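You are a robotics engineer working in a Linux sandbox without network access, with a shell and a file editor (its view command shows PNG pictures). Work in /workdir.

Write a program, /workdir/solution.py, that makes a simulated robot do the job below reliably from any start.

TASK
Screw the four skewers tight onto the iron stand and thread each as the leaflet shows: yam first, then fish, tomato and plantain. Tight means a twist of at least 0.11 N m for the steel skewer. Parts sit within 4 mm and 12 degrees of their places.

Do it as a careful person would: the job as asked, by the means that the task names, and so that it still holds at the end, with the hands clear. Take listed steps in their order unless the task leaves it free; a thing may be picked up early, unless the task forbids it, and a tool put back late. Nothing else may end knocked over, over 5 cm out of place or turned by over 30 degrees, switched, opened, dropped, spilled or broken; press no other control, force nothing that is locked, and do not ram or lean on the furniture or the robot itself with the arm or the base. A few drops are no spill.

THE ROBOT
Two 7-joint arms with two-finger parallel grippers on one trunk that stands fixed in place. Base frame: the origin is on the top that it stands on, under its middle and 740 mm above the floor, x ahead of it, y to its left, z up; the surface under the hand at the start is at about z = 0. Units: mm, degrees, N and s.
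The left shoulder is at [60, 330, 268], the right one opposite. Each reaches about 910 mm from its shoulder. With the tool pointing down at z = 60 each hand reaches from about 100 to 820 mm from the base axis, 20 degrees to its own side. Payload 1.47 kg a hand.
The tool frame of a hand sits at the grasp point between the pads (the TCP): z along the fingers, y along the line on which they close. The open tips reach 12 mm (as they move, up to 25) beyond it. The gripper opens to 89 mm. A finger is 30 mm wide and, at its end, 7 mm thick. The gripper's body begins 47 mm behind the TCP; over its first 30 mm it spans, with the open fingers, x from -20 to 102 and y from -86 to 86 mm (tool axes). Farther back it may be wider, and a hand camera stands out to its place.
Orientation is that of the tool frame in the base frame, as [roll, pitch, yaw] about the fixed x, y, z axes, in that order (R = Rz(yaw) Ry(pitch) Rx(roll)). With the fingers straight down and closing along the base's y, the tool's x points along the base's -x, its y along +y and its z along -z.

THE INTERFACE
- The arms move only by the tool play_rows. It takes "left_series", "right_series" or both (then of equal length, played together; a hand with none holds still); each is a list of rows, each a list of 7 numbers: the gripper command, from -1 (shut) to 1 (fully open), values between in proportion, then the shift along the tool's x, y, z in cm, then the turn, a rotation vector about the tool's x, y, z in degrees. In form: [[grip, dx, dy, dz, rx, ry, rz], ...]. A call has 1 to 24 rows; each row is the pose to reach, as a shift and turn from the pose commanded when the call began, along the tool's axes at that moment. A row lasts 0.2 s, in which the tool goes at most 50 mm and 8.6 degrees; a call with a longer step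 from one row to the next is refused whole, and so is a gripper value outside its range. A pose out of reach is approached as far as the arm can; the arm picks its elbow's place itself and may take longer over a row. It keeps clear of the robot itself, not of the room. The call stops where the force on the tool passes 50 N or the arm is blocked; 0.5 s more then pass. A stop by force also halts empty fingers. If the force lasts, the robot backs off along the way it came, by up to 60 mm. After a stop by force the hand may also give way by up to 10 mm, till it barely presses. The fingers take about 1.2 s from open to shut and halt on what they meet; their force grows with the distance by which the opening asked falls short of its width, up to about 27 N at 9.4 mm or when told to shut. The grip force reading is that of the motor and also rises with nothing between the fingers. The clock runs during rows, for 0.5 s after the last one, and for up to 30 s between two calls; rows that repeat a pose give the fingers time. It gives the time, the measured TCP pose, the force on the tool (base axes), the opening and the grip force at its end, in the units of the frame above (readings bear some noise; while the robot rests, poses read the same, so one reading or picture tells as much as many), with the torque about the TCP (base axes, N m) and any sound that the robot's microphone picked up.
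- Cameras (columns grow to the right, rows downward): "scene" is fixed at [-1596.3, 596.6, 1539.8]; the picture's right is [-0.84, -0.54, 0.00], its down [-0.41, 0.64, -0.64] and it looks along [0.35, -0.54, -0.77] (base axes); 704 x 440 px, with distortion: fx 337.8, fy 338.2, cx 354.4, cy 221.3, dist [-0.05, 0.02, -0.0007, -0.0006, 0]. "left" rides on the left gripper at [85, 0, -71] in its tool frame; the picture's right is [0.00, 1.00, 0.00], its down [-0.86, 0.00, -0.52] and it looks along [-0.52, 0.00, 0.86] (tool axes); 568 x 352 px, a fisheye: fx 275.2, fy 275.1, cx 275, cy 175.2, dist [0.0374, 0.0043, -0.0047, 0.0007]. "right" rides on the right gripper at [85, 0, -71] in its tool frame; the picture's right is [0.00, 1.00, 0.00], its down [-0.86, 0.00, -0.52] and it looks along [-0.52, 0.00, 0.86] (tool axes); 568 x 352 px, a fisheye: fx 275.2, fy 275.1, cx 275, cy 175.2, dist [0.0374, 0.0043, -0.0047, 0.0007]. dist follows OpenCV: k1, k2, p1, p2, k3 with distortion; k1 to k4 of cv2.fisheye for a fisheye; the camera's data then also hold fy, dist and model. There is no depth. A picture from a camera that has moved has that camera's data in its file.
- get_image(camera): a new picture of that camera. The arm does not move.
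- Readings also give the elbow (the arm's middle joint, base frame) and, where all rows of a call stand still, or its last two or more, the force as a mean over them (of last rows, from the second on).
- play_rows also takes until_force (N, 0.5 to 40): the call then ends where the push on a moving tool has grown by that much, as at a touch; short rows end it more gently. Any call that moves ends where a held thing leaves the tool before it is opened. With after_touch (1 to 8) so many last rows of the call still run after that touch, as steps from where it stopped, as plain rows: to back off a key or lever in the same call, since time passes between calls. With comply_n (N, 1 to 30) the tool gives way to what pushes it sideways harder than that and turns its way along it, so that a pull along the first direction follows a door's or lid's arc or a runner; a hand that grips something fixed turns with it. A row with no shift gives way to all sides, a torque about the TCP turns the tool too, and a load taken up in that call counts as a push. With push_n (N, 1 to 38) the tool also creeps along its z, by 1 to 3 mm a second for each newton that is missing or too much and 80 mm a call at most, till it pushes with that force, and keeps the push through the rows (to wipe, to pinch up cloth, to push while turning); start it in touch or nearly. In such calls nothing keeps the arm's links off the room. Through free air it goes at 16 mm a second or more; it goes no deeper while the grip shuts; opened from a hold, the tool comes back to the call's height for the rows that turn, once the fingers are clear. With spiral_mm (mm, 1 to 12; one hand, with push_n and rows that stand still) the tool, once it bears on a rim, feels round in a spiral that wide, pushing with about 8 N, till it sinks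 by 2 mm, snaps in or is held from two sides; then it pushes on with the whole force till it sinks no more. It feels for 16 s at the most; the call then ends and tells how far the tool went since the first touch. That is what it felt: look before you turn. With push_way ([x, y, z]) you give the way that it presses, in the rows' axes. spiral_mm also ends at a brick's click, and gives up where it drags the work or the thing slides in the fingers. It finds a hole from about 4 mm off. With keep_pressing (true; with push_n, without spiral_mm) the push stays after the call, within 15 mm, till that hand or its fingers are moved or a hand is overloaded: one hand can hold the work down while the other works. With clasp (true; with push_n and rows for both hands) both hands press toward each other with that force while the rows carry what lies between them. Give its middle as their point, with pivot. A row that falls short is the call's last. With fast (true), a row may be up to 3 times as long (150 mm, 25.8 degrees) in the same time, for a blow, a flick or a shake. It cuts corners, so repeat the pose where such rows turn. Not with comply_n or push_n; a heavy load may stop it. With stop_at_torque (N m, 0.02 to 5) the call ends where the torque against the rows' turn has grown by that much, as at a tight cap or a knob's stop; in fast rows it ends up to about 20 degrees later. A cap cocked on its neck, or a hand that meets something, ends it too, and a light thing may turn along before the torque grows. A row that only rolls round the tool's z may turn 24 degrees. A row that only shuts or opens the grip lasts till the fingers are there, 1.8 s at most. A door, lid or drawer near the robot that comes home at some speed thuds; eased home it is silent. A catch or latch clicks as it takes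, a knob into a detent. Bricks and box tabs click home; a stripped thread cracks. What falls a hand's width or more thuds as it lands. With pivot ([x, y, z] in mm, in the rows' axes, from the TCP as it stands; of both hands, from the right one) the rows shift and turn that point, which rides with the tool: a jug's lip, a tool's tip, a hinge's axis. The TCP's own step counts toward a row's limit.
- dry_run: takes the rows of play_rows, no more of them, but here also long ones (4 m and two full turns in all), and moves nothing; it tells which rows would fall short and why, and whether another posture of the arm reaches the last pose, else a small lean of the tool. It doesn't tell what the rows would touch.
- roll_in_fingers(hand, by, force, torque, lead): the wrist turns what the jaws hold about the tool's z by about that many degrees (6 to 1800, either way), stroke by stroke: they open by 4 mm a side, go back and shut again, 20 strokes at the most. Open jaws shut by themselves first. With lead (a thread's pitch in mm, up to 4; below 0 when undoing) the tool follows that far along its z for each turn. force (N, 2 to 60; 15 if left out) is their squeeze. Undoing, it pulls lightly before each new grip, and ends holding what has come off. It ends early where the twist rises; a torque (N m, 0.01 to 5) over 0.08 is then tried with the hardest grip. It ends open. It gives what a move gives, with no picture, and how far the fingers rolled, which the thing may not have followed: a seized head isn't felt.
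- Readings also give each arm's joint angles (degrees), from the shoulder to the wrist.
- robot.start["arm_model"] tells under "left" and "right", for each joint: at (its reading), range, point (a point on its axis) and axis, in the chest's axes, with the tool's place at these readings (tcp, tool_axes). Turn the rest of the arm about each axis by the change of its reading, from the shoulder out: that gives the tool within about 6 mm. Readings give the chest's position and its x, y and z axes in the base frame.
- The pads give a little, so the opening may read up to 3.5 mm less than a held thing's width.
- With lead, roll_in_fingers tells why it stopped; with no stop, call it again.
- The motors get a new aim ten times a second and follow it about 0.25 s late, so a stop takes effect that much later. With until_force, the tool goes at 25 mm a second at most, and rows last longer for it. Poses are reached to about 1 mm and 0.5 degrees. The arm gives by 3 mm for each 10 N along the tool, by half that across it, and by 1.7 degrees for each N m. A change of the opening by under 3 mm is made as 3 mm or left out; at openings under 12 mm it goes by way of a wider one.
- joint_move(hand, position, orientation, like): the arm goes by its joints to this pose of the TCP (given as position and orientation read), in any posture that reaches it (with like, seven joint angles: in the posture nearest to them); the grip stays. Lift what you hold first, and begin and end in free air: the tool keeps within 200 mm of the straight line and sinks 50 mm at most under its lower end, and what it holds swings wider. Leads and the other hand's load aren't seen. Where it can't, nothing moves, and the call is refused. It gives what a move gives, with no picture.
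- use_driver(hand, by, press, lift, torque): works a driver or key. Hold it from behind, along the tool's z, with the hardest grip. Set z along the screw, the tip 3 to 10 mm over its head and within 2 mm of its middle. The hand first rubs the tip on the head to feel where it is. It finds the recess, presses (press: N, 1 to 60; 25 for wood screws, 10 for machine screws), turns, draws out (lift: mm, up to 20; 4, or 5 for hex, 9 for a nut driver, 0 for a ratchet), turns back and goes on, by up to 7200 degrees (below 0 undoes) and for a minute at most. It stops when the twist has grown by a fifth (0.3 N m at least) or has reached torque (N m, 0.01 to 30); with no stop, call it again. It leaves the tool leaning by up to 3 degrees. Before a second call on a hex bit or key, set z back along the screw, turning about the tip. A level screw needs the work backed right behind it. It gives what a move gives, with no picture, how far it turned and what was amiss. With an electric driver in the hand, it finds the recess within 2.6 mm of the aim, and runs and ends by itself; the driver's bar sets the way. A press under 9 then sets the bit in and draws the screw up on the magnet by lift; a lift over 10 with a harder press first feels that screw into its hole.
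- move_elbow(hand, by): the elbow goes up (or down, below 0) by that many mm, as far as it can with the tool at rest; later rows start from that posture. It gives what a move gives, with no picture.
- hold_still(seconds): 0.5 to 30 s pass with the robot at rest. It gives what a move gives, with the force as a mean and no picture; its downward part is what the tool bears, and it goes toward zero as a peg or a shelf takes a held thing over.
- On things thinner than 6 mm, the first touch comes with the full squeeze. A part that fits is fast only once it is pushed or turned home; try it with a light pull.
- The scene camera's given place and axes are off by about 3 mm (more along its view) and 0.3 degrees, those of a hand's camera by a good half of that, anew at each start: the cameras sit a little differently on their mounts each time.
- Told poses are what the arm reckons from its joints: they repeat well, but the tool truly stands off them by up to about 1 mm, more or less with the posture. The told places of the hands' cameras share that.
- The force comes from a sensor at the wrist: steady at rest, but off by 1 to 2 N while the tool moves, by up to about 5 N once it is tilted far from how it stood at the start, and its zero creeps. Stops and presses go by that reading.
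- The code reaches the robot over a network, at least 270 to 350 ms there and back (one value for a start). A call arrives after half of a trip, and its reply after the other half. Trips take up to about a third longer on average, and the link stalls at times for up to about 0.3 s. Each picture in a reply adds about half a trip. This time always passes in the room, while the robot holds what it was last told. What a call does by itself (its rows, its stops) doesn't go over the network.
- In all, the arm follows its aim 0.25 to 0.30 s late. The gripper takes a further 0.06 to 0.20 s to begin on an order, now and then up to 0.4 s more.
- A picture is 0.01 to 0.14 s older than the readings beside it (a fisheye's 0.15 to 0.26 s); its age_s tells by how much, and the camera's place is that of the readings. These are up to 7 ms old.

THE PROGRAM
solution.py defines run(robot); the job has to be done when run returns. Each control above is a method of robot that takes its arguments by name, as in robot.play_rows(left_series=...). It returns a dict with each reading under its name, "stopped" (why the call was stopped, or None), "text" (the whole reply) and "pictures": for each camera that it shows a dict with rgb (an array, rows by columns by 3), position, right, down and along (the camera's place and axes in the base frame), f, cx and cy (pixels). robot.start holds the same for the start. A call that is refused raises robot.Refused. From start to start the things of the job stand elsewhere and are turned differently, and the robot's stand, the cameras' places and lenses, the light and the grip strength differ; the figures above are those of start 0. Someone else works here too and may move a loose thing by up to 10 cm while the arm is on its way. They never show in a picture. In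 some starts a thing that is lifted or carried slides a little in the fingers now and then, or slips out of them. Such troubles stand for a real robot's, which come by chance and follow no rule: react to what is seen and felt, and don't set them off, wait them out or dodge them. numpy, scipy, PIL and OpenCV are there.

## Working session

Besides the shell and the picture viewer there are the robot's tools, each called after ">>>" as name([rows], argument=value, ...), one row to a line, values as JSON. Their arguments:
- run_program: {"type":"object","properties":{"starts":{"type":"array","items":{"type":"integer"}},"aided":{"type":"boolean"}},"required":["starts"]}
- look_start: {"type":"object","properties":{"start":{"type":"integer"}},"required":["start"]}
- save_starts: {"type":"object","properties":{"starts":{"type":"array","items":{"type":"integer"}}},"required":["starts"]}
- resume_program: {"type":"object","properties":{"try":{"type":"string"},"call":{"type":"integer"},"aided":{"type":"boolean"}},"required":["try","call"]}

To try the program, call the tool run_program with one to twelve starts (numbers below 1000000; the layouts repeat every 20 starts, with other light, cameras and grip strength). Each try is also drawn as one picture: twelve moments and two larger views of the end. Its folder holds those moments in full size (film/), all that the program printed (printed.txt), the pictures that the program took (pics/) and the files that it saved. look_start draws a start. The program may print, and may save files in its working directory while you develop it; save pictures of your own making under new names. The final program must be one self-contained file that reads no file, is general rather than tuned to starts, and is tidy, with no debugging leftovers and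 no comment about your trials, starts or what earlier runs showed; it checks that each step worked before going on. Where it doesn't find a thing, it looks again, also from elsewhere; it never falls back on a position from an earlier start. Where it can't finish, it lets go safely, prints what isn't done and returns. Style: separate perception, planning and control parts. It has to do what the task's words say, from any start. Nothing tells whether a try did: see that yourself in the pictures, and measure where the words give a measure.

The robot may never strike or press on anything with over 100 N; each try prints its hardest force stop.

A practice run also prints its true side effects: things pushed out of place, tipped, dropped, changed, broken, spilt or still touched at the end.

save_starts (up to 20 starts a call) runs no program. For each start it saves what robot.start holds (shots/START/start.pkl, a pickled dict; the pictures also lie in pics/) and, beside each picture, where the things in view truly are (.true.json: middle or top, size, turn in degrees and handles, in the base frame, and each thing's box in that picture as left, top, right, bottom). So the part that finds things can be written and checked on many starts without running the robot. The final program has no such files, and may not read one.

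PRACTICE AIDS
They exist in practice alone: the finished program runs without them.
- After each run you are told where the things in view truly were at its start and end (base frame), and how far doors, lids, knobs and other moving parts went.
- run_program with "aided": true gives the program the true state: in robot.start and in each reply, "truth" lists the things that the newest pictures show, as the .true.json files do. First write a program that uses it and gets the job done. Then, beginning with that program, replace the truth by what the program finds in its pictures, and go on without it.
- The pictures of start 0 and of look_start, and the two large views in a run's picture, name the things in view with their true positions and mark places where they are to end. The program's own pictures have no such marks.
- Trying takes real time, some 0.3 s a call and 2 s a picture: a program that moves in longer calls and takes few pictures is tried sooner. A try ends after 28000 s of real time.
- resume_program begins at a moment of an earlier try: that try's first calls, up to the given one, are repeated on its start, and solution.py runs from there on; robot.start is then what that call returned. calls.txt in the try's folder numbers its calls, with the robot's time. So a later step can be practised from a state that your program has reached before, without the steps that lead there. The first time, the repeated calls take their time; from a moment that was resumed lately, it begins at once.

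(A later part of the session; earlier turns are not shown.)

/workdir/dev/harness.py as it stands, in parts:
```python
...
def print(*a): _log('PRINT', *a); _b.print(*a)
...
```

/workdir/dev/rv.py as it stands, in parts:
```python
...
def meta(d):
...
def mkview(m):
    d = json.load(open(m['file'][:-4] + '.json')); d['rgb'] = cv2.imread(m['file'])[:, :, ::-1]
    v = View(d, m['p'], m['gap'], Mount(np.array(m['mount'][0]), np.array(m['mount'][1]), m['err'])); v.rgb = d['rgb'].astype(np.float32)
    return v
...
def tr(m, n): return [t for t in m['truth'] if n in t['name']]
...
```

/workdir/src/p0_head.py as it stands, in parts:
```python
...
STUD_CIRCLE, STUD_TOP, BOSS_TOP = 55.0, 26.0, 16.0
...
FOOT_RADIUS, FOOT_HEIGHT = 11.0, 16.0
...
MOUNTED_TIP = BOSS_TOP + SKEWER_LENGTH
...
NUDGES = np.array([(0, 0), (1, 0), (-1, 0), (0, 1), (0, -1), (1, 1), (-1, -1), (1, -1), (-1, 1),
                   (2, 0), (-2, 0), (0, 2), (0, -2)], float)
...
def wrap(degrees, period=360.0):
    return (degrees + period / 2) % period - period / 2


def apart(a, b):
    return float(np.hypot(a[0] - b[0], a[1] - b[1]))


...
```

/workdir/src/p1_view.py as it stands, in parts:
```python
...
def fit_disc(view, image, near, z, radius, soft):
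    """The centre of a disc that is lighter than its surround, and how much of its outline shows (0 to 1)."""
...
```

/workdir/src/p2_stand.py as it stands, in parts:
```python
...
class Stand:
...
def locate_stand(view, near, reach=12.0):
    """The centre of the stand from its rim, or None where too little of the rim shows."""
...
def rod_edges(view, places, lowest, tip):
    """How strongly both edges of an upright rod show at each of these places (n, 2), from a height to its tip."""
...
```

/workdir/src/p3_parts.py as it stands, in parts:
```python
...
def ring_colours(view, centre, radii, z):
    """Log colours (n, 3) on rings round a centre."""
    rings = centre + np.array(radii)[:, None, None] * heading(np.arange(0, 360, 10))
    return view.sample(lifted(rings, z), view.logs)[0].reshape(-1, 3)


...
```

```bash
cd /workdir; head -60 runs/049_start530/log.txt | cut -c1-420; echo ------; grep -n -E "PRINT|first_look|survey|shows_on|sits_on" runs/049_start533/log.txt | cut -c1-900 | head -40
```

```text
   5.1 #2 move_elbow right [  51.  -26.  -27.  128.  -12.   76. -151.] [406.8, -218.3, 295.1]
   5.1 #2 TEXT right hand out of reach, approached as far as the arm can: row 1
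  29.4 #16 calibrate (right, [ 281.2 -169.3]) -> None [ 285.1 -171.4] 2.75 err [-0.9  0.6] -0.2 mount [-0.5  1.8  2.   0.3 -0.3 -0.1]
  56.3 #30 calibrate (left, [ 281.2 -169.3]) -> None [ 285.6 -172.6] 2.75 err [-0.4 -0.6] -0.2 mount [-1.7  1.8  1.3  0.2  0.   0. ]
  61.7 #32 move_elbow left [  32.   18.   40.   97.  -12.   70. -106.] [281.3, -169.5, 239.6]
  61.7 #32 TEXT left hand out of reach, approached as far as the arm can: row 1
  85.7 #47 survey (right) -> None 20: (fish@[ 247.1 -364.2]/-3 q1.59, fish@[ 305.8 -367.2]/-3 q1.67, fish@[ 364.5 -370.3]/0 q1.63, fish@[ 422.7 -373.1]/-9 q1.58, plantain@[310.9  23. ]/0 q1.91, plantain@[313.3 -35.6]/0 q1.95, plantain@[323.  152.4]/0 q1.92, plantain@[323.4  94.1]/0 q1.97, sk@[386.8 151.9] q0.88, sk@[386.9  35.5] q0.85, sk@[387.   93.8] q0.85, sk@[387.4 -22.4] q0.89, tomato@[ 244.5 -430. ]/0 q1.99, to
 110.3 #62 survey (left) -> None 20: (fish@[ 247.1 -364.2]/-3 q1.59, fish@[ 305.8 -367.2]/-3 q1.67, fish@[ 364.5 -370.3]/0 q1.63, fish@[ 422.7 -373.1]/-9 q1.58, plantain@[310.7  23.8]/0 q1.96, plantain@[313.1 -34.7]/0 q1.97, plantain@[323.3 152.3]/0 q1.94, plantain@[323.5  94.3]/0 q1.96, sk@[385.9  35.9] q0.95, sk@[386.4  94.4] q0.97, sk@[387.5 -21.9] q0.99, sk@[389.1 153.4] q0.93, tomato@[ 244.5 -430. ]/0 q1.99, tom
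 110.3 #62 first_look () -> None 20: (fish@[ 247.1 -364.2]/-3 q1.59, fish@[ 305.8 -367.2]/-3 q1.67, fish@[ 364.5 -370.3]/0 q1.63, fish@[ 422.7 -373.1]/-9 q1.58, plantain@[310.7  23.8]/0 q1.96, plantain@[313.1 -34.7]/0 q1.97, plantain@[323.3 152.3]/0 q1.94, plantain@[323.5  94.3]/0 q1.96, sk@[385.9  35.9] q0.95, sk@[386.4  94.4] q0.97, sk@[387.5 -21.9] q0.99, sk@[389.1 153.4] q0.93, tomato@[ 244.5 -430. ]/0 q1.99, tom
 118.7 #66 sight_stand (left) -> None [ 285.5 -172.3] 2.50 err [-0.5 -0.3] -0.5
 132.6 #73 PRINT Setback: the skewer isn't between the fingers.
 151.7 #85 survey (right) -> None 19: (fish@[ 305.5 -367.3]/-3 q1.50, fish@[ 363.6 -370.7]/-6 q1.51, fish@[ 421.8 -373.8]/-3 q1.54, plantain@[310.7  23.8]/0 q1.96, plantain@[313.1 -34.7]/0 q1.97, plantain@[323.3 152.3]/0 q1.94, plantain@[323.5  94.3]/0 q1.96, sk@[385.9  35.9] q0.95, sk@[386.4  94.4] q0.97, sk@[387.5 -21.9] q0.99, sk@[389.1 153.4] q0.93, tomato@[ 243.9 -430.6]/0 q1.97, tomato@[ 302.  -433.6]/0 q1.98, 
 158.2 #87 move_elbow left [ 17. -44. -16. 147. -12.  76. -82.] [329.8, 349.4, 259.6]
 158.2 #87 TEXT left hand out of reach, approached as far as the arm can: row 1
 163.4 #91 survey (left) -> None 19: (fish@[ 305.5 -367.3]/-3 q1.50, fish@[ 363.6 -370.7]/-6 q1.51, fish@[ 421.8 -373.8]/-3 q1.54, plantain@[311.   23.3]/0 q1.90, plantain@[313.5 -35.2]/0 q1.95, plantain@[323.  152.8]/0 q1.91, plantain@[323.3  94.2]/0 q1.96, sk@[386.8 152.4] q0.85, sk@[386.9  35.8] q0.86, sk@[387.1  94.3] q0.89, sk@[387.7 -21.8] q0.82, tomato@[ 243.9 -430.6]/0 q1.97, tomato@[ 302.  -433.6]/0 q1.98, t
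 171.5 #95 sight_stand (left) -> None [ 285.7 -172.3] 2.75 err [-0.3 -0.3] -0.2
 185.7 #102 PRINT Setback: the skewer isn't between the fingers.
 204.8 #114 survey (right) -> None 19: (fish@[ 305.2 -367.3]/-3 q1.50, fish@[ 363.3 -370.7]/0 q1.53, fish@[ 421.5 -373.8]/-3 q1.54, plantain@[311.   23.3]/0 q1.90, plantain@[313.5 -35.2]/0 q1.95, plantain@[323.  152.8]/0 q1.91, plantain@[323.3  94.2]/0 q1.96, sk@[386.8 152.4] q0.85, sk@[386.9  35.8] q0.86, sk@[387.1  94.3] q0.89, sk@[387.7 -21.8] q0.82, tomato@[ 243.9 -430.5]/0 q1.97, tomato@[ 301.7 -433.6]/0 q1.98, 
 211.2 #116 move_elbow left [ 16. -43. -15. 146. -11.  76. -83.] [329.9, 349.6, 260.2]
 211.2 #116 TEXT left hand out of reach, approached as far as the arm can: row 1
 216.4 #120 survey (left) -> None 19: (fish@[ 305.2 -367.3]/-3 q1.50, fish@[ 363.3 -370.7]/0 q1.53, fish@[ 421.5 -373.8]/-3 q1.54, plantain@[311.1  23.2]/0 q1.90, plantain@[313.4 -35.1]/0 q1.95, plantain@[323.1 152.7]/0 q1.92, plantain@[323.5  94.2]/0 q1.96, sk@[386.7 151.9] q0.86, sk@[386.9  35.9] q0.85, sk@[387.5  94.4] q0.89, sk@[387.9 -21.6] q0.80, tomato@[ 243.9 -430.5]/0 q1.97, tomato@[ 301.7 -433.6]/0 q1.98, t
 224.3 #124 sight_stand (left) -> None [ 285.5 -172.4] 2.50 err [-0.5 -0.4] -0.5
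 238.5 #131 PRINT Setback: the skewer isn't between the fingers.
 257.6 #143 survey (right) -> None 19: (fish@[ 305.2 -366.9]/-3 q1.49, fish@[ 363.3 -370.3]/-3 q1.52, fish@[ 421.4 -373.5]/-3 q1.54, plantain@[311.1  23.2]/0 q1.90, plantain@[313.4 -35.1]/0 q1.95, plantain@[323.1 152.7]/0 q1.92, plantain@[323.5  94.2]/0 q1.96, sk@[386.7 151.9] q0.86, sk@[386.9  35.9] q0.85, sk@[387.5  94.4] q0.89, sk@[387.9 -21.6] q0.80, tomato@[ 243.9 -430.1]/0 q1.97, tomato@[ 301.7 -433.4]/0 q1.98,
 264.1 #145 move_elbow left [ 12. -43. -12. 147.  -8.  76. -85.] [330.0, 349.5, 259.9]
 264.1 #145 TEXT left hand out of reach, approached as far as the arm can: row 1
 269.3 #149 survey (left) -> None 19: (fish@[ 305.2 -366.9]/-3 q1.49, fish@[ 363.3 -370.3]/-3 q1.52, fish@[ 421.4 -373.5]/-3 q1.54, plantain@[310.9  23.3]/0 q1.90, plantain@[313.4 -34.9]/0 q1.95, plantain@[323.3  94. ]/0 q1.96, plantain@[323.4 152.8]/0 q1.91, sk@[386.7 151.9] q0.87, sk@[387.  -22.2] q0.82, sk@[387.1  36. ] q0.83, sk@[387.4  94.3] q0.88, tomato@[ 243.9 -430.1]/0 q1.97, tomato@[ 301.7 -433.4]/0 q1.98, 
 277.2 #153 sight_stand (left) -> None [ 285.4 -172.5] 2.75 err [-0.6 -0.5] -0.2
 291.0 #160 PRINT Setback: the skewer isn't between the fingers.
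 310.2 #172 survey (right) -> None 19: (fish@[ 305. -367.]/-3 q1.49, fish@[ 363.1 -370.3]/-3 q1.52, fish@[ 421.3 -373.3]/-3 q1.55, plantain@[310.9  23.3]/0 q1.90, plantain@[313.4 -34.9]/0 q1.95, plantain@[323.3  94. ]/0 q1.96, plantain@[323.4 152.8]/0 q1.91, sk@[386.7 151.9] q0.87, sk@[387.  -22.2] q0.82, sk@[387.1  36. ] q0.83, sk@[387.4  94.3] q0.88, tomato@[ 243.7 -430. ]/0 q1.97, tomato@[ 301.6 -433.2]/0 q1.98, t
 316.7 #174 move_elbow left [  8. -42.  -9. 147.  -7.  75. -87.] [329.8, 349.4, 259.9]
 316.7 #174 TEXT left hand out of reach, approached as far as the arm can: row 1
 321.8 #178 survey (left) -> None 19: (fish@[ 305. -367.]/-3 q1.49, fish@[ 363.1 -370.3]/-3 q1.52, fish@[ 421.3 -373.3]/-3 q1.55, plantain@[311.   23.1]/0 q1.90, plantain@[313.6 -35.2]/0 q1.95, plantain@[323.3 152.7]/0 q1.92, plantain@[323.4  94.2]/0 q1.96, sk@[387.1  94.3] q0.90, sk@[387.3  36.3] q0.83, sk@[387.3 152.1] q0.87, sk@[387.5 -22. ] q0.90, tomato@[ 243.7 -430. ]/0 q1.97, tomato@[ 301.6 -433.2]/0 q1.98, to
 329.8 #182 sight_stand (left) -> None [ 285.7 -172.5] 2.75 err [-0.3 -0.5] -0.2
 343.9 #189 PRINT Setback: the skewer isn't between the fingers.
 363.1 #201 survey (right) -> None 19: (fish@[ 305.4 -367.3]/-3 q1.48, fish@[ 363.5 -370.4]/-6 q1.52, fish@[ 421.4 -373.7]/-3 q1.54, plantain@[311.   23.1]/0 q1.90, plantain@[313.6 -35.2]/0 q1.95, plantain@[323.3 152.7]/0 q1.92, plantain@[323.4  94.2]/0 q1.96, sk@[387.1  94.3] q0.90, sk@[387.3  36.3] q0.83, sk@[387.3 152.1] q0.87, sk@[387.5 -22. ] q0.90, tomato@[ 243.9 -430.3]/0 q1.97, tomato@[ 301.6 -433.3]/0 q1.98,
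 369.5 #203 move_elbow left [  9. -42. -10. 147.  -7.  76. -87.] [329.8, 349.8, 260.0]
 369.5 #203 TEXT left hand out of reach, approached as far as the arm can: row 1
 374.7 #207 survey (left) -> None 19: (fish@[ 305.4 -367.3]/-3 q1.48, fish@[ 363.5 -370.4]/-6 q1.52, fish@[ 421.4 -373.7]/-3 q1.54, plantain@[311.1  22.8]/0 q1.90, plantain@[313.3 -35.2]/0 q1.95, plantain@[323.1 152.5]/0 q1.92, plantain@[323.3  94.4]/0 q1.97, sk@[386.8  94.1] q0.91, sk@[386.8 152.1] q0.88, sk@[386.9  36. ] q0.86, sk@[387.2 -22.5] q0.83, tomato@[ 243.9 -430.3]/0 q1.97, tomato@[ 301.6 -433.3]/0 q1.98, 
 382.7 #211 sight_stand (left) -> None [ 285.7 -172.6] 2.50 err [-0.3 -0.6] -0.5
 386.9 #214 confirm (left, sk@[387.  -22.6] q0.98) -> True 
 396.9 #220 grip_rod (left, sk@[387.  -22.6] q0.98) -> [-0.2  0.  91.3] pos [387.  -22.8  95.3] F [ 0.   0.1 -0.1] gap 4.8 sq 25.9 q [ 30  14  18 124  -6  43 -38]
 401.5 #223 stand_is_in_place (left, view) -> True 
 408.6 #225 feel_down (left, [-0.2  0.  91.3], [ 326.3 -209.8]) -> 18.90 pos [ 326.3 -210.4  110.2] F [0.3 0.  0. ] gap 4.8 sq 26.8 q [ 46  34  22  92 -15  57 -17]
 471.1 #252 spin_down (left, 3) -> None pos [ 326.  -209.7  106.2] F [ 0.3  0.  -0.4] gap 16.0 sq 0.1 q [ 45  35  23  92 -15  56 -17]
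 487.1 #260 turn_foot (left, [ 326.3 -209.8], (28.00)) -> 0.25 pos [ 330.4 -204.3   46.7] F [ 0.4 -0.7  0.1] gap 35.7 sq 0.0 q [  14   47   44  108   28   31 -107]
 496.9 #267 turn_foot (left, [ 326.3 -209.8], (4.00, 4.00, 4.00)) -> 0.21 pos [ 330.7 -204.2   46.8] F [ 0.5 -0.8 -0.1] gap 35.7 sq 0.0 q [  13   47   44  108   28   31 -106]
 502.3 #270 tighten (left, 3) -> 0.25 
 509.8 #274 sight_stand (left) -> None [ 285.7 -172.4] 3.00 err [-0.3 -0.4] 0.0
 514.3 #277 confirm (left, sk@[387.1  36.2] q0.97) -> True 
 524.2 #283 grip_rod (left, sk@[387.1  36.2] q0.97) -> [ 0.2  0.  91.3] pos [386.9  36.   95.3] F [ 0.2 -0.1 -0.8] gap 4.8 sq 26.2 q [ 24   6  18 134  -3  40 -46]
 529.0 #286 stand_is_in_place (left, view) -> True 
 536.1 #288 feel_down (left, [ 0.2  0.  91.3], [ 244.8 -135.6]) -> 19.20 pos [ 244.9 -135.3  110.5] F [ 0.2  0.  -0.4] gap 4.8 sq 26.0 q [ 40  17  30 119 -11  47 -14]
 602.6 #315 spin_down (left, 1) -> None pos [ 245.5 -135.8  106.2] F [ 0.7 -0.2 -0.7] gap 16.0 sq 0.0 q [ 41  17  29 119 -11  47 -14]
 618.5 #323 turn_foot (left, [ 244.8 -135.6], (28.00)) -> 0.20 pos [ 249.4 -129.8   46.8] F [ 0.4 -0.8 -0.2] gap 35.7 sq 0.1 q [  38   23   17  128   70   39 -135]
 628.3 #330 turn_foot (left, [ 244.8 -135.6], (4.00, 4.00, 4.00)) -> 0.17 pos [ 249.4 -129.7   47. ] F [ 0.3 -1.  -0.3] gap 35.7 sq 0.1 q [  37   23   18  128   70   39 -135]
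 638.1 #337 turn_foot (left, [ 244.8 -135.6], (4.00, 4.00, 4.00)) -> 0.06 pos [ 248.9 -129.2   46.9] F [ 0.3 -0.8 -0.4] gap 36.0 sq 0.1 q [  37   21   20  132   80   33 -137]
 648.1 #344 turn_foot (left, [ 244.8 -135.6], (4.00, 4.00, 4.00)) -> 0.19 pos [ 247.7 -128.8   47.4] F [ 0.5 -0.7 -0.2] gap 36.0 sq 0.0 q [  37   20   23  134   91   28 -139]
 653.4 #347 tighten (left, 1) -> 0.20 
 660.6 #351 sight_stand (left) -> None [ 285.9 -172.2] 2.75 err [-0.1 -0.2] -0.2
------
7:  82.9 #47 survey (right) -> None 19: (fish@[ 251.  -362.1]/-3 q1.62, fish@[ 308.5 -363.2]/0 q1.66, fish@[ 367.1 -364.1]/-6 q1.56, fish@[ 425.  -365.3]/-6 q1.53, plantain@[258.8 151. ]/0 q1.88, plantain@[259.2  92.5]/0 q1.93, plantain@[260.   35.2]/0 q1.74, plantain@[260.3 -23.3]/0 q1.85, plantain@[323.6 151. ]/0 q1.86, plantain@[324.1  92.5]/0 q1.93, plantain@[324.4  35.1]/0 q1.84, plantain@[324.9 -23.2]/0 q1.93, sk@[387.  150.9] q0.75, sk@[387.8  93.1] q0.80, sk@[388.3  35. ] q0.72, tomato@[ 249.  -428.3]/0 q1.97, tomato@[ 307.3 -429.5]/0 q1.96, tomato@[ 365.6 -430.7]/0 q1.94, tomato@[ 423.7 -431.9]/0 q1.90)
8: 106.7 #62 survey (left) -> None 20: (fish@[ 251.  -362.1]/-3 q1.62, fish@[ 308.5 -363.2]/0 q1.66, fish@[ 367.1 -364.1]/-6 q1.56, fish@[ 425.  -365.3]/-6 q1.53, plantain@[259.1  92.3]/0 q1.93, plantain@[259.7 148.9]/0 q1.89, plantain@[261.3  34.5]/0 q1.90, plantain@[261.3 -25.2]/0 q1.92, plantain@[323.1 150.5]/0 q1.91, plantain@[324.  93.]/0 q1.93, plantain@[324.2  35.2]/0 q1.93, plantain@[324.9 -23. ]/0 q1.95, sk@[385.5 150. ] q0.83, sk@[385.8  92.4] q0.87, sk@[386.4  35.2] q0.87, sk@[388.1 -22. ] q0.96, tomato@[ 249.  -428.3]/0 q1.97, tomato@[ 307.3 -429.5]/0 q1.96, tomato@[ 365.6 -430.7]/0 q1.94, tomato@[ 423.7 -431.9]/0 q1.90)
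9: 106.7 #62 first_look () -> None 20: (fish@[ 251.  -362.1]/-3 q1.62, fish@[ 308.5 -363.2]/0 q1.66, fish@[ 367.1 -364.1]/-6 q1.56, fish@[ 425.  -365.3]/-6 q1.53, plantain@[259.1  92.3]/0 q1.93, plantain@[259.7 148.9]/0 q1.89, plantain@[261.3  34.5]/0 q1.90, plantain@[261.3 -25.2]/0 q1.92, plantain@[323.1 150.5]/0 q1.91, plantain@[324.  93.]/0 q1.93, plantain@[324.2  35.2]/0 q1.93, plantain@[324.9 -23. ]/0 q1.95, sk@[385.5 150. ] q0.83, sk@[385.8  92.4] q0.87, sk@[386.4  35.2] q0.87, sk@[388.1 -22. ] q0.96, tomato@[ 249.  -428.3]/0 q1.97, tomato@[ 307.3 -429.5]/0 q1.96, tomato@[ 365.6 -430.7]/0 q1.94, tomato@[ 423.7 -431.9]/0 q1.90)
75: 921.3 #534 survey (left) -> None 16: (fish@[ 251.  -362.1]/-3 q1.62, fish@[ 308.5 -363.2]/0 q1.66, fish@[ 367.1 -364.1]/-6 q1.56, fish@[ 425.  -365.3]/-6 q1.53, plantain@[258.2 149.5]/0 q1.93, plantain@[259.5  92.2]/0 q1.93, plantain@[260.1  33.3]/0 q1.92, plantain@[260.9 -23.3]/0 q1.93, plantain@[322.9  93.4]/0 q1.95, plantain@[323.  151.5]/0 q1.91, plantain@[323.5  35.9]/0 q1.94, plantain@[324.4 -22.4]/0 q1.95, tomato@[ 249.  -428.3]/0 q1.97, tomato@[ 307.3 -429.5]/0 q1.96, tomato@[ 365.6 -430.7]/0 q1.94, tomato@[ 423.7 -431.9]/0 q1.90)
76: 944.6 #549 survey (right) -> None 16: (fish@[ 250.7 -362. ]/0 q1.60, fish@[ 308.3 -362.7]/-3 q1.61, fish@[ 366.6 -364.1]/-3 q1.57, fish@[ 424.9 -365.2]/-6 q1.56, plantain@[258.2 149.5]/0 q1.93, plantain@[259.5  92.2]/0 q1.93, plantain@[260.1  33.3]/0 q1.92, plantain@[260.9 -23.3]/0 q1.93, plantain@[322.9  93.4]/0 q1.95, plantain@[323.  151.5]/0 q1.91, plantain@[323.5  35.9]/0 q1.94, plantain@[324.4 -22.4]/0 q1.95, tomato@[ 249.3 -428. ]/0 q1.98, tomato@[ 307.1 -429.1]/0 q1.95, tomato@[ 365.4 -430.4]/0 q1.93, tomato@[ 423.6 -431.9]/0 q1.90)
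77: 944.6 #549 PRINT Setback: no loose yam is in sight.
78: 954.0 #555 survey (right) -> None 16: (fish@[ 250.1 -362. ]/0 q1.41, fish@[ 308.5 -363.1]/0 q1.56, fish@[ 366.8 -364.2]/-3 q1.55, fish@[ 425.  -365.3]/-6 q1.54, plantain@[258.2 149.5]/0 q1.93, plantain@[259.5  92.2]/0 q1.93, plantain@[260.1  33.3]/0 q1.92, plantain@[260.9 -23.3]/0 q1.93, plantain@[322.9  93.4]/0 q1.95, plantain@[323.  151.5]/0 q1.91, plantain@[323.5  35.9]/0 q1.94, plantain@[324.4 -22.4]/0 q1.95, tomato@[ 248.8 -428.5]/0 q1.91, tomato@[ 307.1 -429.5]/0 q1.92, tomato@[ 365.4 -430.8]/0 q1.94, tomato@[ 423.8 -431.7]/0 q1.91)
79: 963.4 #560 survey (left) -> None 16: (fish@[ 250.1 -362. ]/0 q1.41, fish@[ 308.5 -363.1]/0 q1.56, fish@[ 366.8 -364.2]/-3 q1.55, fish@[ 425.  -365.3]/-6 q1.54, plantain@[257.6 151.5]/0 q1.89, plantain@[258.2  92.8]/0 q1.92, plantain@[258.9  35.4]/0 q1.75, plantain@[259.7 -23. ]/0 q1.86, plantain@[322.4 151.5]/0 q1.87, plantain@[322.8  93.2]/0 q1.94, plantain@[323.6  35.5]/0 q1.85, plantain@[324.2 -22.8]/0 q1.93, tomato@[ 248.8 -428.5]/0 q1.91, tomato@[ 307.1 -429.5]/0 q1.92, tomato@[ 365.4 -430.8]/0 q1.94, tomato@[ 423.8 -431.7]/0 q1.91)
80: 982.9 #574 survey (left) -> None 16: (fish@[ 250.1 -362. ]/0 q1.41, fish@[ 308.5 -363.1]/0 q1.56, fish@[ 366.8 -364.2]/-3 q1.55, fish@[ 425.  -365.3]/-6 q1.54, plantain@[259.5  92.3]/0 q1.92, plantain@[260.   33.6]/0 q1.89, plantain@[260.6 -25. ]/0 q1.92, plantain@[322.6 151.1]/0 q1.90, plantain@[322.8  93.3]/0 q1.93, plantain@[323.3  35.7]/0 q1.94, plantain@[324.  -22.3]/0 q1.94, tomato@[ 248.8 -428.5]/0 q1.91, tomato@[ 307.1 -429.5]/0 q1.92, tomato@[ 365.4 -430.8]/0 q1.94, tomato@[ 423.8 -431.7]/0 q1.91, yam@[258.  150.1]/-3 q1.96)
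81:1006.2 #589 survey (right) -> None 16: (fish@[ 250.8 -361.6]/0 q1.59, fish@[ 308.6 -362.7]/3 q1.65, fish@[ 366.6 -363.9]/9 q1.55, fish@[ 424.8 -365.4]/-3 q1.54, plantain@[259.5  92.3]/0 q1.92, plantain@[260.   33.6]/0 q1.89, plantain@[260.6 -25. ]/0 q1.92, plantain@[322.6 151.1]/0 q1.90, plantain@[322.8  93.3]/0 q1.93, plantain@[323.3  35.7]/0 q1.94, plantain@[324.  -22.3]/0 q1.94, tomato@[ 249.  -427.7]/0 q1.98, tomato@[ 307.2 -429.1]/0 q1.96, tomato@[ 365.4 -430.2]/0 q1.94, tomato@[ 423.6 -432.1]/0 q1.92, yam@[258.  150.1]/-3 q1.96)
82:1014.8 #593 PRINT A part is no longer where it was seen; looking for it again.
83:1021.1 #598 survey (left) -> None 16: (fish@[ 250.8 -361.6]/0 q1.59, fish@[ 308.6 -362.7]/3 q1.65, fish@[ 366.6 -363.9]/9 q1.55, fish@[ 424.8 -365.4]/-3 q1.54, plantain@[258.  151.6]/0 q1.87, plantain@[258.4  93.2]/0 q1.94, plantain@[259.2  35.8]/0 q1.74, plantain@[259.7 -22.5]/0 q1.85, plantain@[323.  152.1]/0 q1.87, plantain@[323.1  93.5]/0 q1.93, plantain@[323.7  36. ]/0 q1.85, plantain@[324.3 -22.4]/0 q1.93, tomato@[ 249.  -427.7]/0 q1.98, tomato@[ 307.2 -429.1]/0 q1.96, tomato@[ 365.4 -430.2]/0 q1.94, tomato@[ 423.6 -432.1]/0 q1.92)
85:1040.8 #612 survey (left) -> None 16: (fish@[ 250.8 -361.6]/0 q1.59, fish@[ 308.6 -362.7]/3 q1.65, fish@[ 366.6 -363.9]/9 q1.55, fish@[ 424.8 -365.4]/-3 q1.54, plantain@[258.9 150.8]/0 q1.93, plantain@[259.5  92.5]/0 q1.94, plantain@[260.2  33.9]/0 q1.91, plantain@[260.4 -24.9]/0 q1.92, plantain@[322.5 151.1]/0 q1.91, plantain@[323.   93.2]/0 q1.94, plantain@[323.3  35.8]/0 q1.93, plantain@[324.1 -22.3]/0 q1.94, tomato@[ 249.  -427.7]/0 q1.98, tomato@[ 307.2 -429.1]/0 q1.96, tomato@[ 365.4 -430.2]/0 q1.94, tomato@[ 423.6 -432.1]/0 q1.92)
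86:1064.4 #627 survey (right) -> None 16: (fish@[ 251.1 -362. ]/-3 q1.60, fish@[ 308.8 -363. ]/0 q1.64, fish@[ 367.  -364.4]/3 q1.56, fish@[ 424.7 -365.2]/-3 q1.55, plantain@[258.9 150.8]/0 q1.93, plantain@[259.5  92.5]/0 q1.94, plantain@[260.2  33.9]/0 q1.91, plantain@[260.4 -24.9]/0 q1.92, plantain@[322.5 151.1]/0 q1.91, plantain@[323.   93.2]/0 q1.94, plantain@[323.3  35.8]/0 q1.93, plantain@[324.1 -22.3]/0 q1.94, tomato@[ 249.3 -428.2]/0 q1.97, tomato@[ 307.6 -429.2]/0 q1.96, tomato@[ 365.9 -430.5]/0 q1.94, tomato@[ 423.4 -431.9]/0 q1.89)
87:1064.4 #627 PRINT Setback: no loose yam is in sight.
88:1074.2 #633 survey (right) -> None 16: (fish@[ 250.2 -361.9]/-3 q1.41, fish@[ 308.7 -362.9]/-3 q1.54, fish@[ 366.6 -364.2]/0 q1.55, fish@[ 424.7 -365.3]/-3 q1.51, plantain@[258.9 150.8]/0 q1.93, plantain@[259.5  92.5]/0 q1.94, plantain@[260.2  33.9]/0 q1.91, plantain@[260.4 -24.9]/0 q1.92, plantain@[322.5 151.1]/0 q1.91, plantain@[323.   93.2]/0 q1.94, plantain@[323.3  35.8]/0 q1.93, plantain@[324.1 -22.3]/0 q1.94, tomato@[ 248.7 -428.2]/0 q1.90, tomato@[ 307.1 -429.5]/0 q1.91, tomato@[ 365.5 -430.8]/0 q1.94, tomato@[ 423.6 -431.8]/0 q1.91)
89:1083.7 #638 survey (left) -> None 16: (fish@[ 250.2 -361.9]/-3 q1.41, fish@[ 308.7 -362.9]/-3 q1.54, fish@[ 366.6 -364.2]/0 q1.55, fish@[ 424.7 -365.3]/-3 q1.51, plantain@[258.  151.5]/0 q1.86, plantain@[258.5  93.1]/0 q1.94, plantain@[259.2  35.9]/0 q1.73, plantain@[259.8 -22.6]/0 q1.83, plantain@[322.7 152.1]/0 q1.86, plantain@[323.2  93.5]/0 q1.93, plantain@[323.7  36. ]/0 q1.84, plantain@[324.4 -22.5]/0 q1.93, tomato@[ 248.7 -428.2]/0 q1.90, tomato@[ 307.1 -429.5]/0 q1.91, tomato@[ 365.5 -430.8]/0 q1.94, tomato@[ 423.6 -431.8]/0 q1.91)
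92:1104.5 #653 survey (left) -> None 16: (fish@[ 250.2 -361.9]/-3 q1.41, fish@[ 308.7 -362.9]/-3 q1.54, fish@[ 366.6 -364.2]/0 q1.55, fish@[ 424.7 -365.3]/-3 q1.51, plantain@[258.7 150.5]/0 q1.92, plantain@[259.5  92.3]/0 q1.95, plantain@[260.4  34.8]/0 q1.90, plantain@[260.5 -24.8]/0 q1.92, plantain@[322.4 151.1]/0 q1.92, plantain@[322.8  93.6]/0 q1.93, plantain@[323.4  35.6]/0 q1.94, plantain@[324.3 -22.5]/0 q1.93, tomato@[ 248.7 -428.2]/0 q1.90, tomato@[ 307.1 -429.5]/0 q1.91, tomato@[ 365.5 -430.8]/0 q1.94, tomato@[ 423.6 -431.8]/0 q1.91)
93:1128.2 #668 survey (right) -> None 16: (fish@[ 250.8 -362.1]/-3 q1.61, fish@[ 308.7 -362.8]/0 q1.63, fish@[ 366.8 -364. ]/6 q1.60, fish@[ 425.  -365.2]/-3 q1.54, plantain@[258.7 150.5]/0 q1.92, plantain@[259.5  92.3]/0 q1.95, plantain@[260.4  34.8]/0 q1.90, plantain@[260.5 -24.8]/0 q1.92, plantain@[322.4 151.1]/0 q1.92, plantain@[322.8  93.6]/0 q1.93, plantain@[323.4  35.6]/0 q1.94, plantain@[324.3 -22.5]/0 q1.93, tomato@[ 249.3 -428. ]/0 q1.98, tomato@[ 307.4 -429.1]/0 q1.95, tomato@[ 365.6 -430.4]/0 q1.94, tomato@[ 423.7 -431.7]/0 q1.91)
94:1128.2 #668 PRINT Setback: no loose yam is in sight.
95:1137.7 #674 survey (right) -> None 16: (fish@[ 250.4 -362.1]/3 q1.43, fish@[ 308.6 -362.8]/0 q1.54, fish@[ 366.5 -364.1]/-3 q1.57, fish@[ 424.8 -365.4]/-3 q1.54, plantain@[258.7 150.5]/0 q1.92, plantain@[259.5  92.3]/0 q1.95, plantain@[260.4  34.8]/0 q1.90, plantain@[260.5 -24.8]/0 q1.92, plantain@[322.4 151.1]/0 q1.92, plantain@[322.8  93.6]/0 q1.93, plantain@[323.4  35.6]/0 q1.94, plantain@[324.3 -22.5]/0 q1.93, tomato@[ 249.1 -428.3]/0 q1.91, tomato@[ 307.2 -429.3]/0 q1.91, tomato@[ 365.5 -430.6]/0 q1.90, tomato@[ 423.7 -431.8]/0 q1.91)
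96:1147.1 #679 survey (left) -> None 16: (fish@[ 250.4 -362.1]/3 q1.43, fish@[ 308.6 -362.8]/0 q1.54, fish@[ 366.5 -364.1]/-3 q1.57, fish@[ 424.8 -365.4]/-3 q1.54, plantain@[257.9 151.5]/0 q1.88, plantain@[258.4  92.9]/0 q1.94, plantain@[259.3  35.9]/0 q1.74, plantain@[259.9 -22.6]/0 q1.84, plantain@[322.7 152.1]/0 q1.87, plantain@[323.1  93.4]/0 q1.94, plantain@[323.9  36.1]/0 q1.85, plantain@[324.4 -22.4]/0 q1.93, tomato@[ 249.1 -428.3]/0 q1.91, tomato@[ 307.2 -429.3]/0 q1.91, tomato@[ 365.5 -430.6]/0 q1.90, tomato@[ 423.7 -431.8]/0 q1.91)
99:1167.9 #694 survey (left) -> None 16: (fish@[ 250.4 -362.1]/3 q1.43, fish@[ 308.6 -362.8]/0 q1.54, fish@[ 366.5 -364.1]/-3 q1.57, fish@[ 424.8 -365.4]/-3 q1.54, plantain@[258.9 150.9]/0 q1.92, plantain@[259.8  92.6]/0 q1.94, plantain@[260.5  35. ]/0 q1.90, plantain@[261.  -24.8]/0 q1.93, plantain@[322.8  93.6]/0 q1.94, plantain@[322.8 151.5]/0 q1.92, plantain@[323.5  36.1]/0 q1.94, plantain@[324.4 -22. ]/0 q1.94, tomato@[ 249.1 -428.3]/0 q1.91, tomato@[ 307.2 -429.3]/0 q1.91, tomato@[ 365.5 -430.6]/0 q1.90, tomato@[ 423.7 -431.8]/0 q1.91)
100:1191.5 #709 survey (right) -> None 16: (fish@[ 250.9 -362.2]/3 q1.60, fish@[ 308.5 -362.8]/0 q1.64, fish@[ 366.6 -364.1]/9 q1.58, fish@[ 425.  -365.3]/0 q1.56, plantain@[258.9 150.9]/0 q1.92, plantain@[259.8  92.6]/0 q1.94, plantain@[260.5  35. ]/0 q1.90, plantain@[261.  -24.8]/0 q1.93, plantain@[322.8  93.6]/0 q1.94, plantain@[322.8 151.5]/0 q1.92, plantain@[323.5  36.1]/0 q1.94, plantain@[324.4 -22. ]/0 q1.94, tomato@[ 249.2 -427.8]/0 q1.97, tomato@[ 307.1 -429. ]/0 q1.94, tomato@[ 365.4 -430.5]/0 q1.93, tomato@[ 423.8 -431.7]/0 q1.91)
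101:1191.5 #709 PRINT Setback: no loose yam is in sight.
102:1201.0 #715 survey (right) -> None 16: (fish@[ 250.4 -361.9]/3 q1.43, fish@[ 308.6 -362.7]/-3 q1.54, fish@[ 366.8 -364.2]/-6 q1.54, fish@[ 424.8 -365.3]/-3 q1.54, plantain@[258.9 150.9]/0 q1.92, plantain@[259.8  92.6]/0 q1.94, plantain@[260.5  35. ]/0 q1.90, plantain@[261.  -24.8]/0 q1.93, plantain@[322.8  93.6]/0 q1.94, plantain@[322.8 151.5]/0 q1.92, plantain@[323.5  36.1]/0 q1.94, plantain@[324.4 -22. ]/0 q1.94, tomato@[ 248.8 -428.1]/0 q1.89, tomato@[ 307.3 -429.4]/0 q1.91, tomato@[ 365.5 -430.8]/0 q1.94, tomato@[ 423.8 -431.5]/0 q1.89)
103:1210.3 #720 survey (left) -> None 16: (fish@[ 250.4 -361.9]/3 q1.43, fish@[ 308.6 -362.7]/-3 q1.54, fish@[ 366.8 -364.2]/-6 q1.54, fish@[ 424.8 -365.3]/-3 q1.54, plantain@[257.9 151.5]/0 q1.88, plantain@[258.5  93.2]/0 q1.94, plantain@[259.1  35.5]/0 q1.75, plantain@[259.8 -22.9]/0 q1.83, plantain@[322.8 151.7]/0 q1.88, plantain@[323.1  93.6]/0 q1.94, plantain@[323.7  35.9]/0 q1.85, plantain@[324.2 -22.6]/0 q1.93, tomato@[ 248.8 -428.1]/0 q1.89, tomato@[ 307.3 -429.4]/0 q1.91, tomato@[ 365.5 -430.8]/0 q1.94, tomato@[ 423.8 -431.5]/0 q1.89)
106:1231.2 #735 survey (left) -> None 16: (fish@[ 250.4 -361.9]/3 q1.43, fish@[ 308.6 -362.7]/-3 q1.54, fish@[ 366.8 -364.2]/-6 q1.54, fish@[ 424.8 -365.3]/-3 q1.54, plantain@[258.4 149.5]/0 q1.89, plantain@[259.5  92.3]/0 q1.94, plantain@[260.4  34.9]/0 q1.89, plantain@[260.8 -24.9]/0 q1.92, plantain@[322.6 151.2]/0 q1.91, plantain@[322.7  93.5]/0 q1.94, plantain@[323.5  35.8]/0 q1.94, plantain@[324.3 -22.3]/0 q1.94, tomato@[ 248.8 -428.1]/0 q1.89, tomato@[ 307.3 -429.4]/0 q1.91, tomato@[ 365.5 -430.8]/0 q1.94, tomato@[ 423.8 -431.5]/0 q1.89)
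107:1254.8 #750 survey (right) -> None 16: (fish@[ 250.7 -362. ]/-3 q1.59, fish@[ 308.7 -363.1]/0 q1.62, fish@[ 366.7 -364.2]/3 q1.55, fish@[ 424.9 -365.4]/-6 q1.55, plantain@[258.4 149.5]/0 q1.89, plantain@[259.5  92.3]/0 q1.94, plantain@[260.4  34.9]/0 q1.89, plantain@[260.8 -24.9]/0 q1.92, plantain@[322.6 151.2]/0 q1.91, plantain@[322.7  93.5]/0 q1.94, plantain@[323.5  35.8]/0 q1.94, plantain@[324.3 -22.3]/0 q1.94, tomato@[ 249.4 -428. ]/0 q1.97, tomato@[ 307.2 -429.6]/0 q1.94, tomato@[ 365.7 -430.9]/0 q1.94, tomato@[ 423.7 -431.7]/0 q1.91)
108:1254.8 #750 PRINT Setback: no loose yam is in sight.
109:1264.4 #756 survey (right) -> None 16: (fish@[ 250.3 -362.1]/3 q1.36, fish@[ 308.7 -362.8]/-3 q1.56, fish@[ 366.7 -364.2]/-6 q1.55, fish@[ 424.8 -365.5]/-3 q1.55, plantain@[258.4 149.5]/0 q1.89, plantain@[259.5  92.3]/0 q1.94, plantain@[260.4  34.9]/0 q1.89, plantain@[260.8 -24.9]/0 q1.92, plantain@[322.6 151.2]/0 q1.91, plantain@[322.7  93.5]/0 q1.94, plantain@[323.5  35.8]/0 q1.94, plantain@[324.3 -22.3]/0 q1.94, tomato@[ 248.9 -428.4]/0 q1.92, tomato@[ 307.1 -429.3]/0 q1.93, tomato@[ 365.4 -430.8]/0 q1.91, tomato@[ 423.7 -432. ]/0 q1.91)
110:1273.8 #761 survey (left) -> None 16: (fish@[ 250.3 -362.1]/3 q1.36, fish@[ 308.7 -362.8]/-3 q1.56, fish@[ 366.7 -364.2]/-6 q1.55, fish@[ 424.8 -365.5]/-3 q1.55, plantain@[257.5 151.5]/0 q1.87, plantain@[258.2  93. ]/0 q1.93, plantain@[259.   35.8]/0 q1.73, plantain@[259.7 -22.8]/0 q1.82, plantain@[322.2 151.7]/0 q1.86, plantain@[322.7  93.4]/0 q1.94, plantain@[323.6  35.7]/0 q1.84, plantain@[324.2 -22.5]/0 q1.93, tomato@[ 248.9 -428.4]/0 q1.92, tomato@[ 307.1 -429.3]/0 q1.93, tomato@[ 365.4 -430.8]/0 q1.91, tomato@[ 423.7 -432. ]/0 q1.91)
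113:1294.7 #776 survey (left) -> None 16: (fish@[ 250.3 -362.1]/3 q1.36, fish@[ 308.7 -362.8]/-3 q1.56, fish@[ 366.7 -364.2]/-6 q1.55, fish@[ 424.8 -365.5]/-3 q1.55, plantain@[258.4 149.4]/0 q1.91, plantain@[258.6  93.1]/0 q1.94, plantain@[260.4  34.8]/0 q1.90, plantain@[260.6 -24.5]/0 q1.92, plantain@[323.  151.3]/0 q1.90, plantain@[323.1  93.6]/0 q1.94, plantain@[323.6  35.7]/0 q1.94, plantain@[324.5 -22.4]/0 q1.94, tomato@[ 248.9 -428.4]/0 q1.92, tomato@[ 307.1 -429.3]/0 q1.93, tomato@[ 365.4 -430.8]/0 q1.91, tomato@[ 423.7 -432. ]/0 q1.91)
114:1318.2 #791 survey (right) -> None 16: (fish@[ 250.7 -361.9]/0 q1.61, fish@[ 308.7 -362.7]/0 q1.66, fish@[ 366.6 -364.1]/3 q1.60, fish@[ 425.  -365.4]/-3 q1.53, plantain@[258.4 149.4]/0 q1.91, plantain@[258.6  93.1]/0 q1.94, plantain@[260.4  34.8]/0 q1.90, plantain@[260.6 -24.5]/0 q1.92, plantain@[323.  151.3]/0 q1.90, plantain@[323.1  93.6]/0 q1.94, plantain@[323.6  35.7]/0 q1.94, plantain@[324.5 -22.4]/0 q1.94, tomato@[ 249.1 -428.2]/0 q1.97, tomato@[ 307.2 -429.1]/0 q1.96, tomato@[ 365.6 -430.6]/0 q1.92, tomato@[ 423.9 -432. ]/0 q1.91)
115:1318.2 #791 PRINT Setback: no loose yam is in sight.
116:1327.7 #797 survey (right) -> None 16: (fish@[ 250.3 -361.9]/0 q1.39, fish@[ 308.6 -363. ]/-3 q1.56, fish@[ 366.7 -364.1]/-6 q1.53, fish@[ 424.8 -365.6]/-6 q1.54, plantain@[258.4 149.4]/0 q1.91, plantain@[258.6  93.1]/0 q1.94, plantain@[260.4  34.8]/0 q1.90, plantain@[260.6 -24.5]/0 q1.92, plantain@[323.  151.3]/0 q1.90, plantain@[323.1  93.6]/0 q1.94, plantain@[323.6  35.7]/0 q1.94, plantain@[324.5 -22.4]/0 q1.94, tomato@[ 248.9 -428.5]/0 q1.92, tomato@[ 307.1 -429.4]/0 q1.93, tomato@[ 365.4 -430.8]/0 q1.92, tomato@[ 423.3 -432. ]/0 q1.91)
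117:1337.0 #802 survey (left) -> None 16: (fish@[ 250.3 -361.9]/0 q1.39, fish@[ 308.6 -363. ]/-3 q1.56, fish@[ 366.7 -364.1]/-6 q1.53, fish@[ 424.8 -365.6]/-6 q1.54, plantain@[257.6 151.5]/0 q1.88, plantain@[258.4  93. ]/0 q1.93, plantain@[259.2  35.6]/0 q1.75, plantain@[259.7 -22.8]/0 q1.84, plantain@[322.6 151.9]/0 q1.87, plantain@[322.9  93.4]/0 q1.94, plantain@[323.7  35.7]/0 q1.86, plantain@[324.3 -22.5]/0 q1.93, tomato@[ 248.9 -428.5]/0 q1.92, tomato@[ 307.1 -429.4]/0 q1.93, tomato@[ 365.4 -430.8]/0 q1.92, tomato@[ 423.3 -432. ]/0 q1.91)
120:1357.9 #817 survey (left) -> None 16: (fish@[ 250.3 -361.9]/0 q1.39, fish@[ 308.6 -363. ]/-3 q1.56, fish@[ 366.7 -364.1]/-6 q1.53, fish@[ 424.8 -365.6]/-6 q1.54, plantain@[258.6 150.7]/0 q1.92, plantain@[259.2  92.4]/0 q1.94, plantain@[260.3 -24.7]/0 q1.93, plantain@[260.4  34.9]/0 q1.90, plantain@[322.2 151. ]/0 q1.91, plantain@[322.9  93.6]/0 q1.94, plantain@[323.3  35.8]/0 q1.94, plantain@[324.7 -22.5]/0 q1.93, tomato@[ 248.9 -428.5]/0 q1.92, tomato@[ 307.1 -429.4]/0 q1.93, tomato@[ 365.4 -430.8]/0 q1.92, tomato@[ 423.3 -432. ]/0 q1.91)
121:1381.5 #832 survey (right) -> None 16: (fish@[ 250.9 -362. ]/-3 q1.58, fish@[ 308.4 -363. ]/-3 q1.64, fish@[ 366.6 -364.1]/6 q1.60, fish@[ 425.  -365.4]/0 q1.53, plantain@[258.6 150.7]/0 q1.92, plantain@[259.2  92.4]/0 q1.94, plantain@[260.3 -24.7]/0 q1.93, plantain@[260.4  34.9]/0 q1.90, plantain@[322.2 151. ]/0 q1.91, plantain@[322.9  93.6]/0 q1.94, plantain@[323.3  35.8]/0 q1.94, plantain@[324.7 -22.5]/0 q1.93, tomato@[ 249. -428.]/0 q1.97, tomato@[ 307.3 -429.5]/0 q1.96, tomato@[ 365.5 -430.5]/0 q1.94, tomato@[ 423.8 -432. ]/0 q1.91)
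122:1381.5 #832 PRINT Setback: no loose yam is in sight.
```

```bash
cd /workdir; python3 dev/rv.py 049_start533:18,20 049_start530:64,66
```

```text
/workdir/runs/049_start533/pics/020_right.png calibrate [ 360.5 -193.1  129.8]
/workdir/runs/049_start533/pics/026_left.png survey_views [329.6 159.8 240.4]
/workdir/runs/049_start530/pics/082_left.png sight_stand [ 285.7 -172.7  191.4]
/workdir/runs/049_start530/pics/084_left.png sight_stand [ 286.2 -173.1  191.9]
```

View /workdir/pics/a.png

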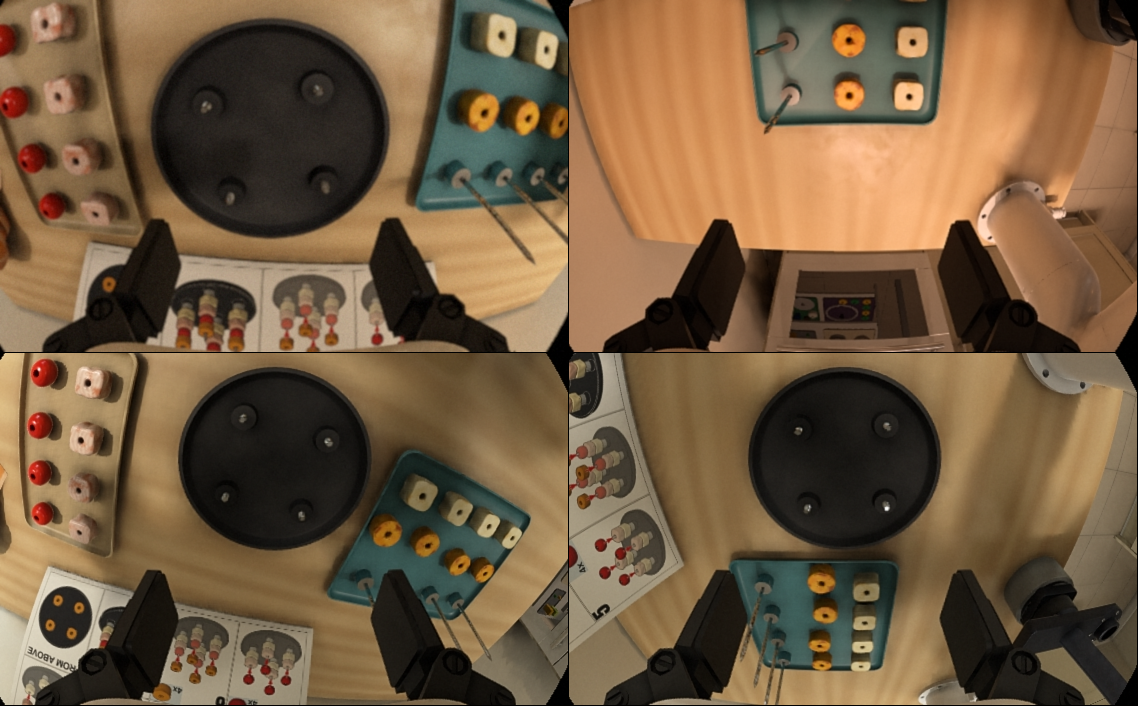

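```bash
cd /workdir; ls runs | sed 's/_start.*//' | uniq -c | tr '\n' ' '; echo; ls runs/*/meta.json | sed 's/.*_start//; s/\/.*//' | sort -n | uniq | wc -l;  ls shots | sort -n | tr '\n' ' '; ls dev; du -sh runs shots; df -h /workdir | tail -1
```

```text
      1 002       1 003       1 004       1 005       1 006       1 007       1 008       1 009       1 010       1 011       1 012       2 013      12 014      10 015       2 017       2 018      10 019       1 020      12 021       1 022       1 023       1 024      10 025       1 026       5 027       1 028       2 029       1 030       1 031       2 032       1 033       1 034       2 035      12 036       1 037       1 038       6 039       2 040       1 041       1 042       1 043       1 044       1 045       4 046       3 047       1 048      12 049 
96
0 1 2 3 4 5 6 7 8 9 10 11 12 13 14 15 16 17 18 19 300 301 302 303 304 305 306 307 308 309 310 311 312 313 314 315 316 317 318 319 _all.py
aided1.py
aided2.py
aided3.py
base.py
cam.py
data.py
e1.py
e2.py
ed.py
explore1.py
explore10.py
explore2.py
explore3.py
explore4.py
explore5.py
explore6.py
explore7.py
explore8.py
explore9.py
harness.py
kin.py
lg.sh
mont.py
rv.py
sk.pkl
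solution_021.py
solution_ctx4.py
sq.pkl
src_before_square
src_with_square
t1.py
t10.py
t11.py
t12.py
t13.py
t14.py
t15.py
t16.py
t17.py
t18.py
t19.py
t2.py
t20.py
t21.py
t22.py
t23.py
t24.py
t25.py
t26.py
t27.py
t28.py
t29.py
t3.py
t30.py
t31.py
t32.py
t33.py
t4.py
t5.py
t6.py
t7.py
t8.py
t9.py
tv.py
x1.py
x10.py
x11.py
x2.py
x3.py
x4.py
x5.py
x6.py
x7.py
x8.py
x9.py
x9v.py
x_common.py
4.2G	runs
123M	shots
/dev/vda        252G  5.8G   76G   8% /
```

```bash
cd /workdir; cat > dev/t40.py <<'E'
from rv import *
rows=[]
seen=set()
for d in sorted(glob.glob('/workdir/runs/*/meta.json'))[::-1]:
    d=os.path.dirname(d)
    try: M=meta(d)
    except Exception as e: continue
    ss=[m for m in M if m.get('tag')=='sight_stand']
    if not ss: continue
    if d.split('_start')[1] in seen: continue
    seen.add(d.split('_start')[1])
    for a,b in zip(ss[0::2],ss[1::2]):
        st=tr(a,'stand')
        if not st or a['side']!='left': continue
        V=[mkview(a),mkview(b)]
        c=locate_stand(V[1],np.array(st[0]['centre'][:2]))
        if c is None: continue
        stand=Stand(c,wrap(st[0]['yaw'],90))
        sk=[t for t in a['truth']+b['truth'] if 'skewer' in t['name']]
        if any('yam' in t['name'] and apart(t['centre'],c)<80 for t in a['truth']): continue
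        for i in range(4):
            occ=any(apart(t['centre'],stand.stud(i))<8 for t in sk)
            def shows(turned):
                stud = replace(stand, yaw=stand.yaw + turned).stud(i)
                return np.mean([fit_disc(view, view.red, stud, BOSS_TOP + FOOT_HEIGHT + 1.5, FOOT_RADIUS, 0.25)[1] for view in V])
            s=max(shows(t) for t in (-5,0,5))
            def rod(turned):
                stud = replace(stand, yaw=stand.yaw + turned).stud(i)
                return max(rod_edges(v, stud+0.75*NUDGES, BOSS_TOP+FOOT_HEIGHT+5, MOUNTED_TIP).max() for v in V)
            r=rod(0)
            stud=stand.stud(i)
            lev=np.mean([np.median(ring_colours(v,stud,[6.,8.],BOSS_TOP+FOOT_HEIGHT+1.5)[:,0])-np.median(ring_colours(v,stud,[22.,25.],6)[:,0]) for v in V])
            rows.append((os.path.basename(d),a['n'],i,occ,s,r,lev))
import pickle; pickle.dump(rows,open('/tmp/occ.pkl','wb'))
for occ in (False,True):
    R=np.array([r[4:] for r in rows if r[3]==occ]); print(occ,len(R)); print(np.percentile(R,[0,1,5,50,95,99,100],axis=0).T)
for r in sorted([r for r in rows if not r[3]],key=lambda r:-r[4])[:12]: print(r[:4],np.round(r[4:],2))
for r in sorted([r for r in rows if r[3]],key=lambda r:r[4])[:12]: print(r[:4],np.round(r[4:],2))
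E
cd dev; time python3 t40.py
```

```text
False 1348
[[ 0.17  0.2   0.24  0.94  0.99  1.    1.  ]
 [ 0.05  0.06  0.08  0.73  0.88  0.9   0.93]
 [-0.2  -0.12 -0.08  0.98  1.45  1.55  1.61]]
True 0Traceback (most recent call last):
  File "/workdir/dev/t40.py", line 36, in <module>
    R=np.array([r[4:] for r in rows if r[3]==occ]); print(occ,len(R)); print(np.percentile(R,[0,1,5,50,95,99,100],axis=0).T)
                                                                             ~~~~~~~~~~~~~^^^^^^^^^^^^^^^^^^^^^^^^^^^^^^^
    return _quantile_unchecked(
        a, q, axis, out, overwrite_input, method, keepdims, weights)
    return _ureduce(a,
                    func=_quantile_ureduce_func,
    ...<5 lines>...
                    overwrite_input=overwrite_input,
                    method=method)
    r = func(a, **kwargs)
    result = _quantile(arr,
                       quantiles=q,
    ...<2 lines>...
                       out=out,
                       weights=wgt)
    slices_having_nans = np.isnan(arr[-1, ...])
                                  ~~~^^^^^^^^^
IndexError: index -1 is out of bounds for axis 0 with size 0

real	0m47.575s
user	0m45.413s
sys	0m1.497s
```

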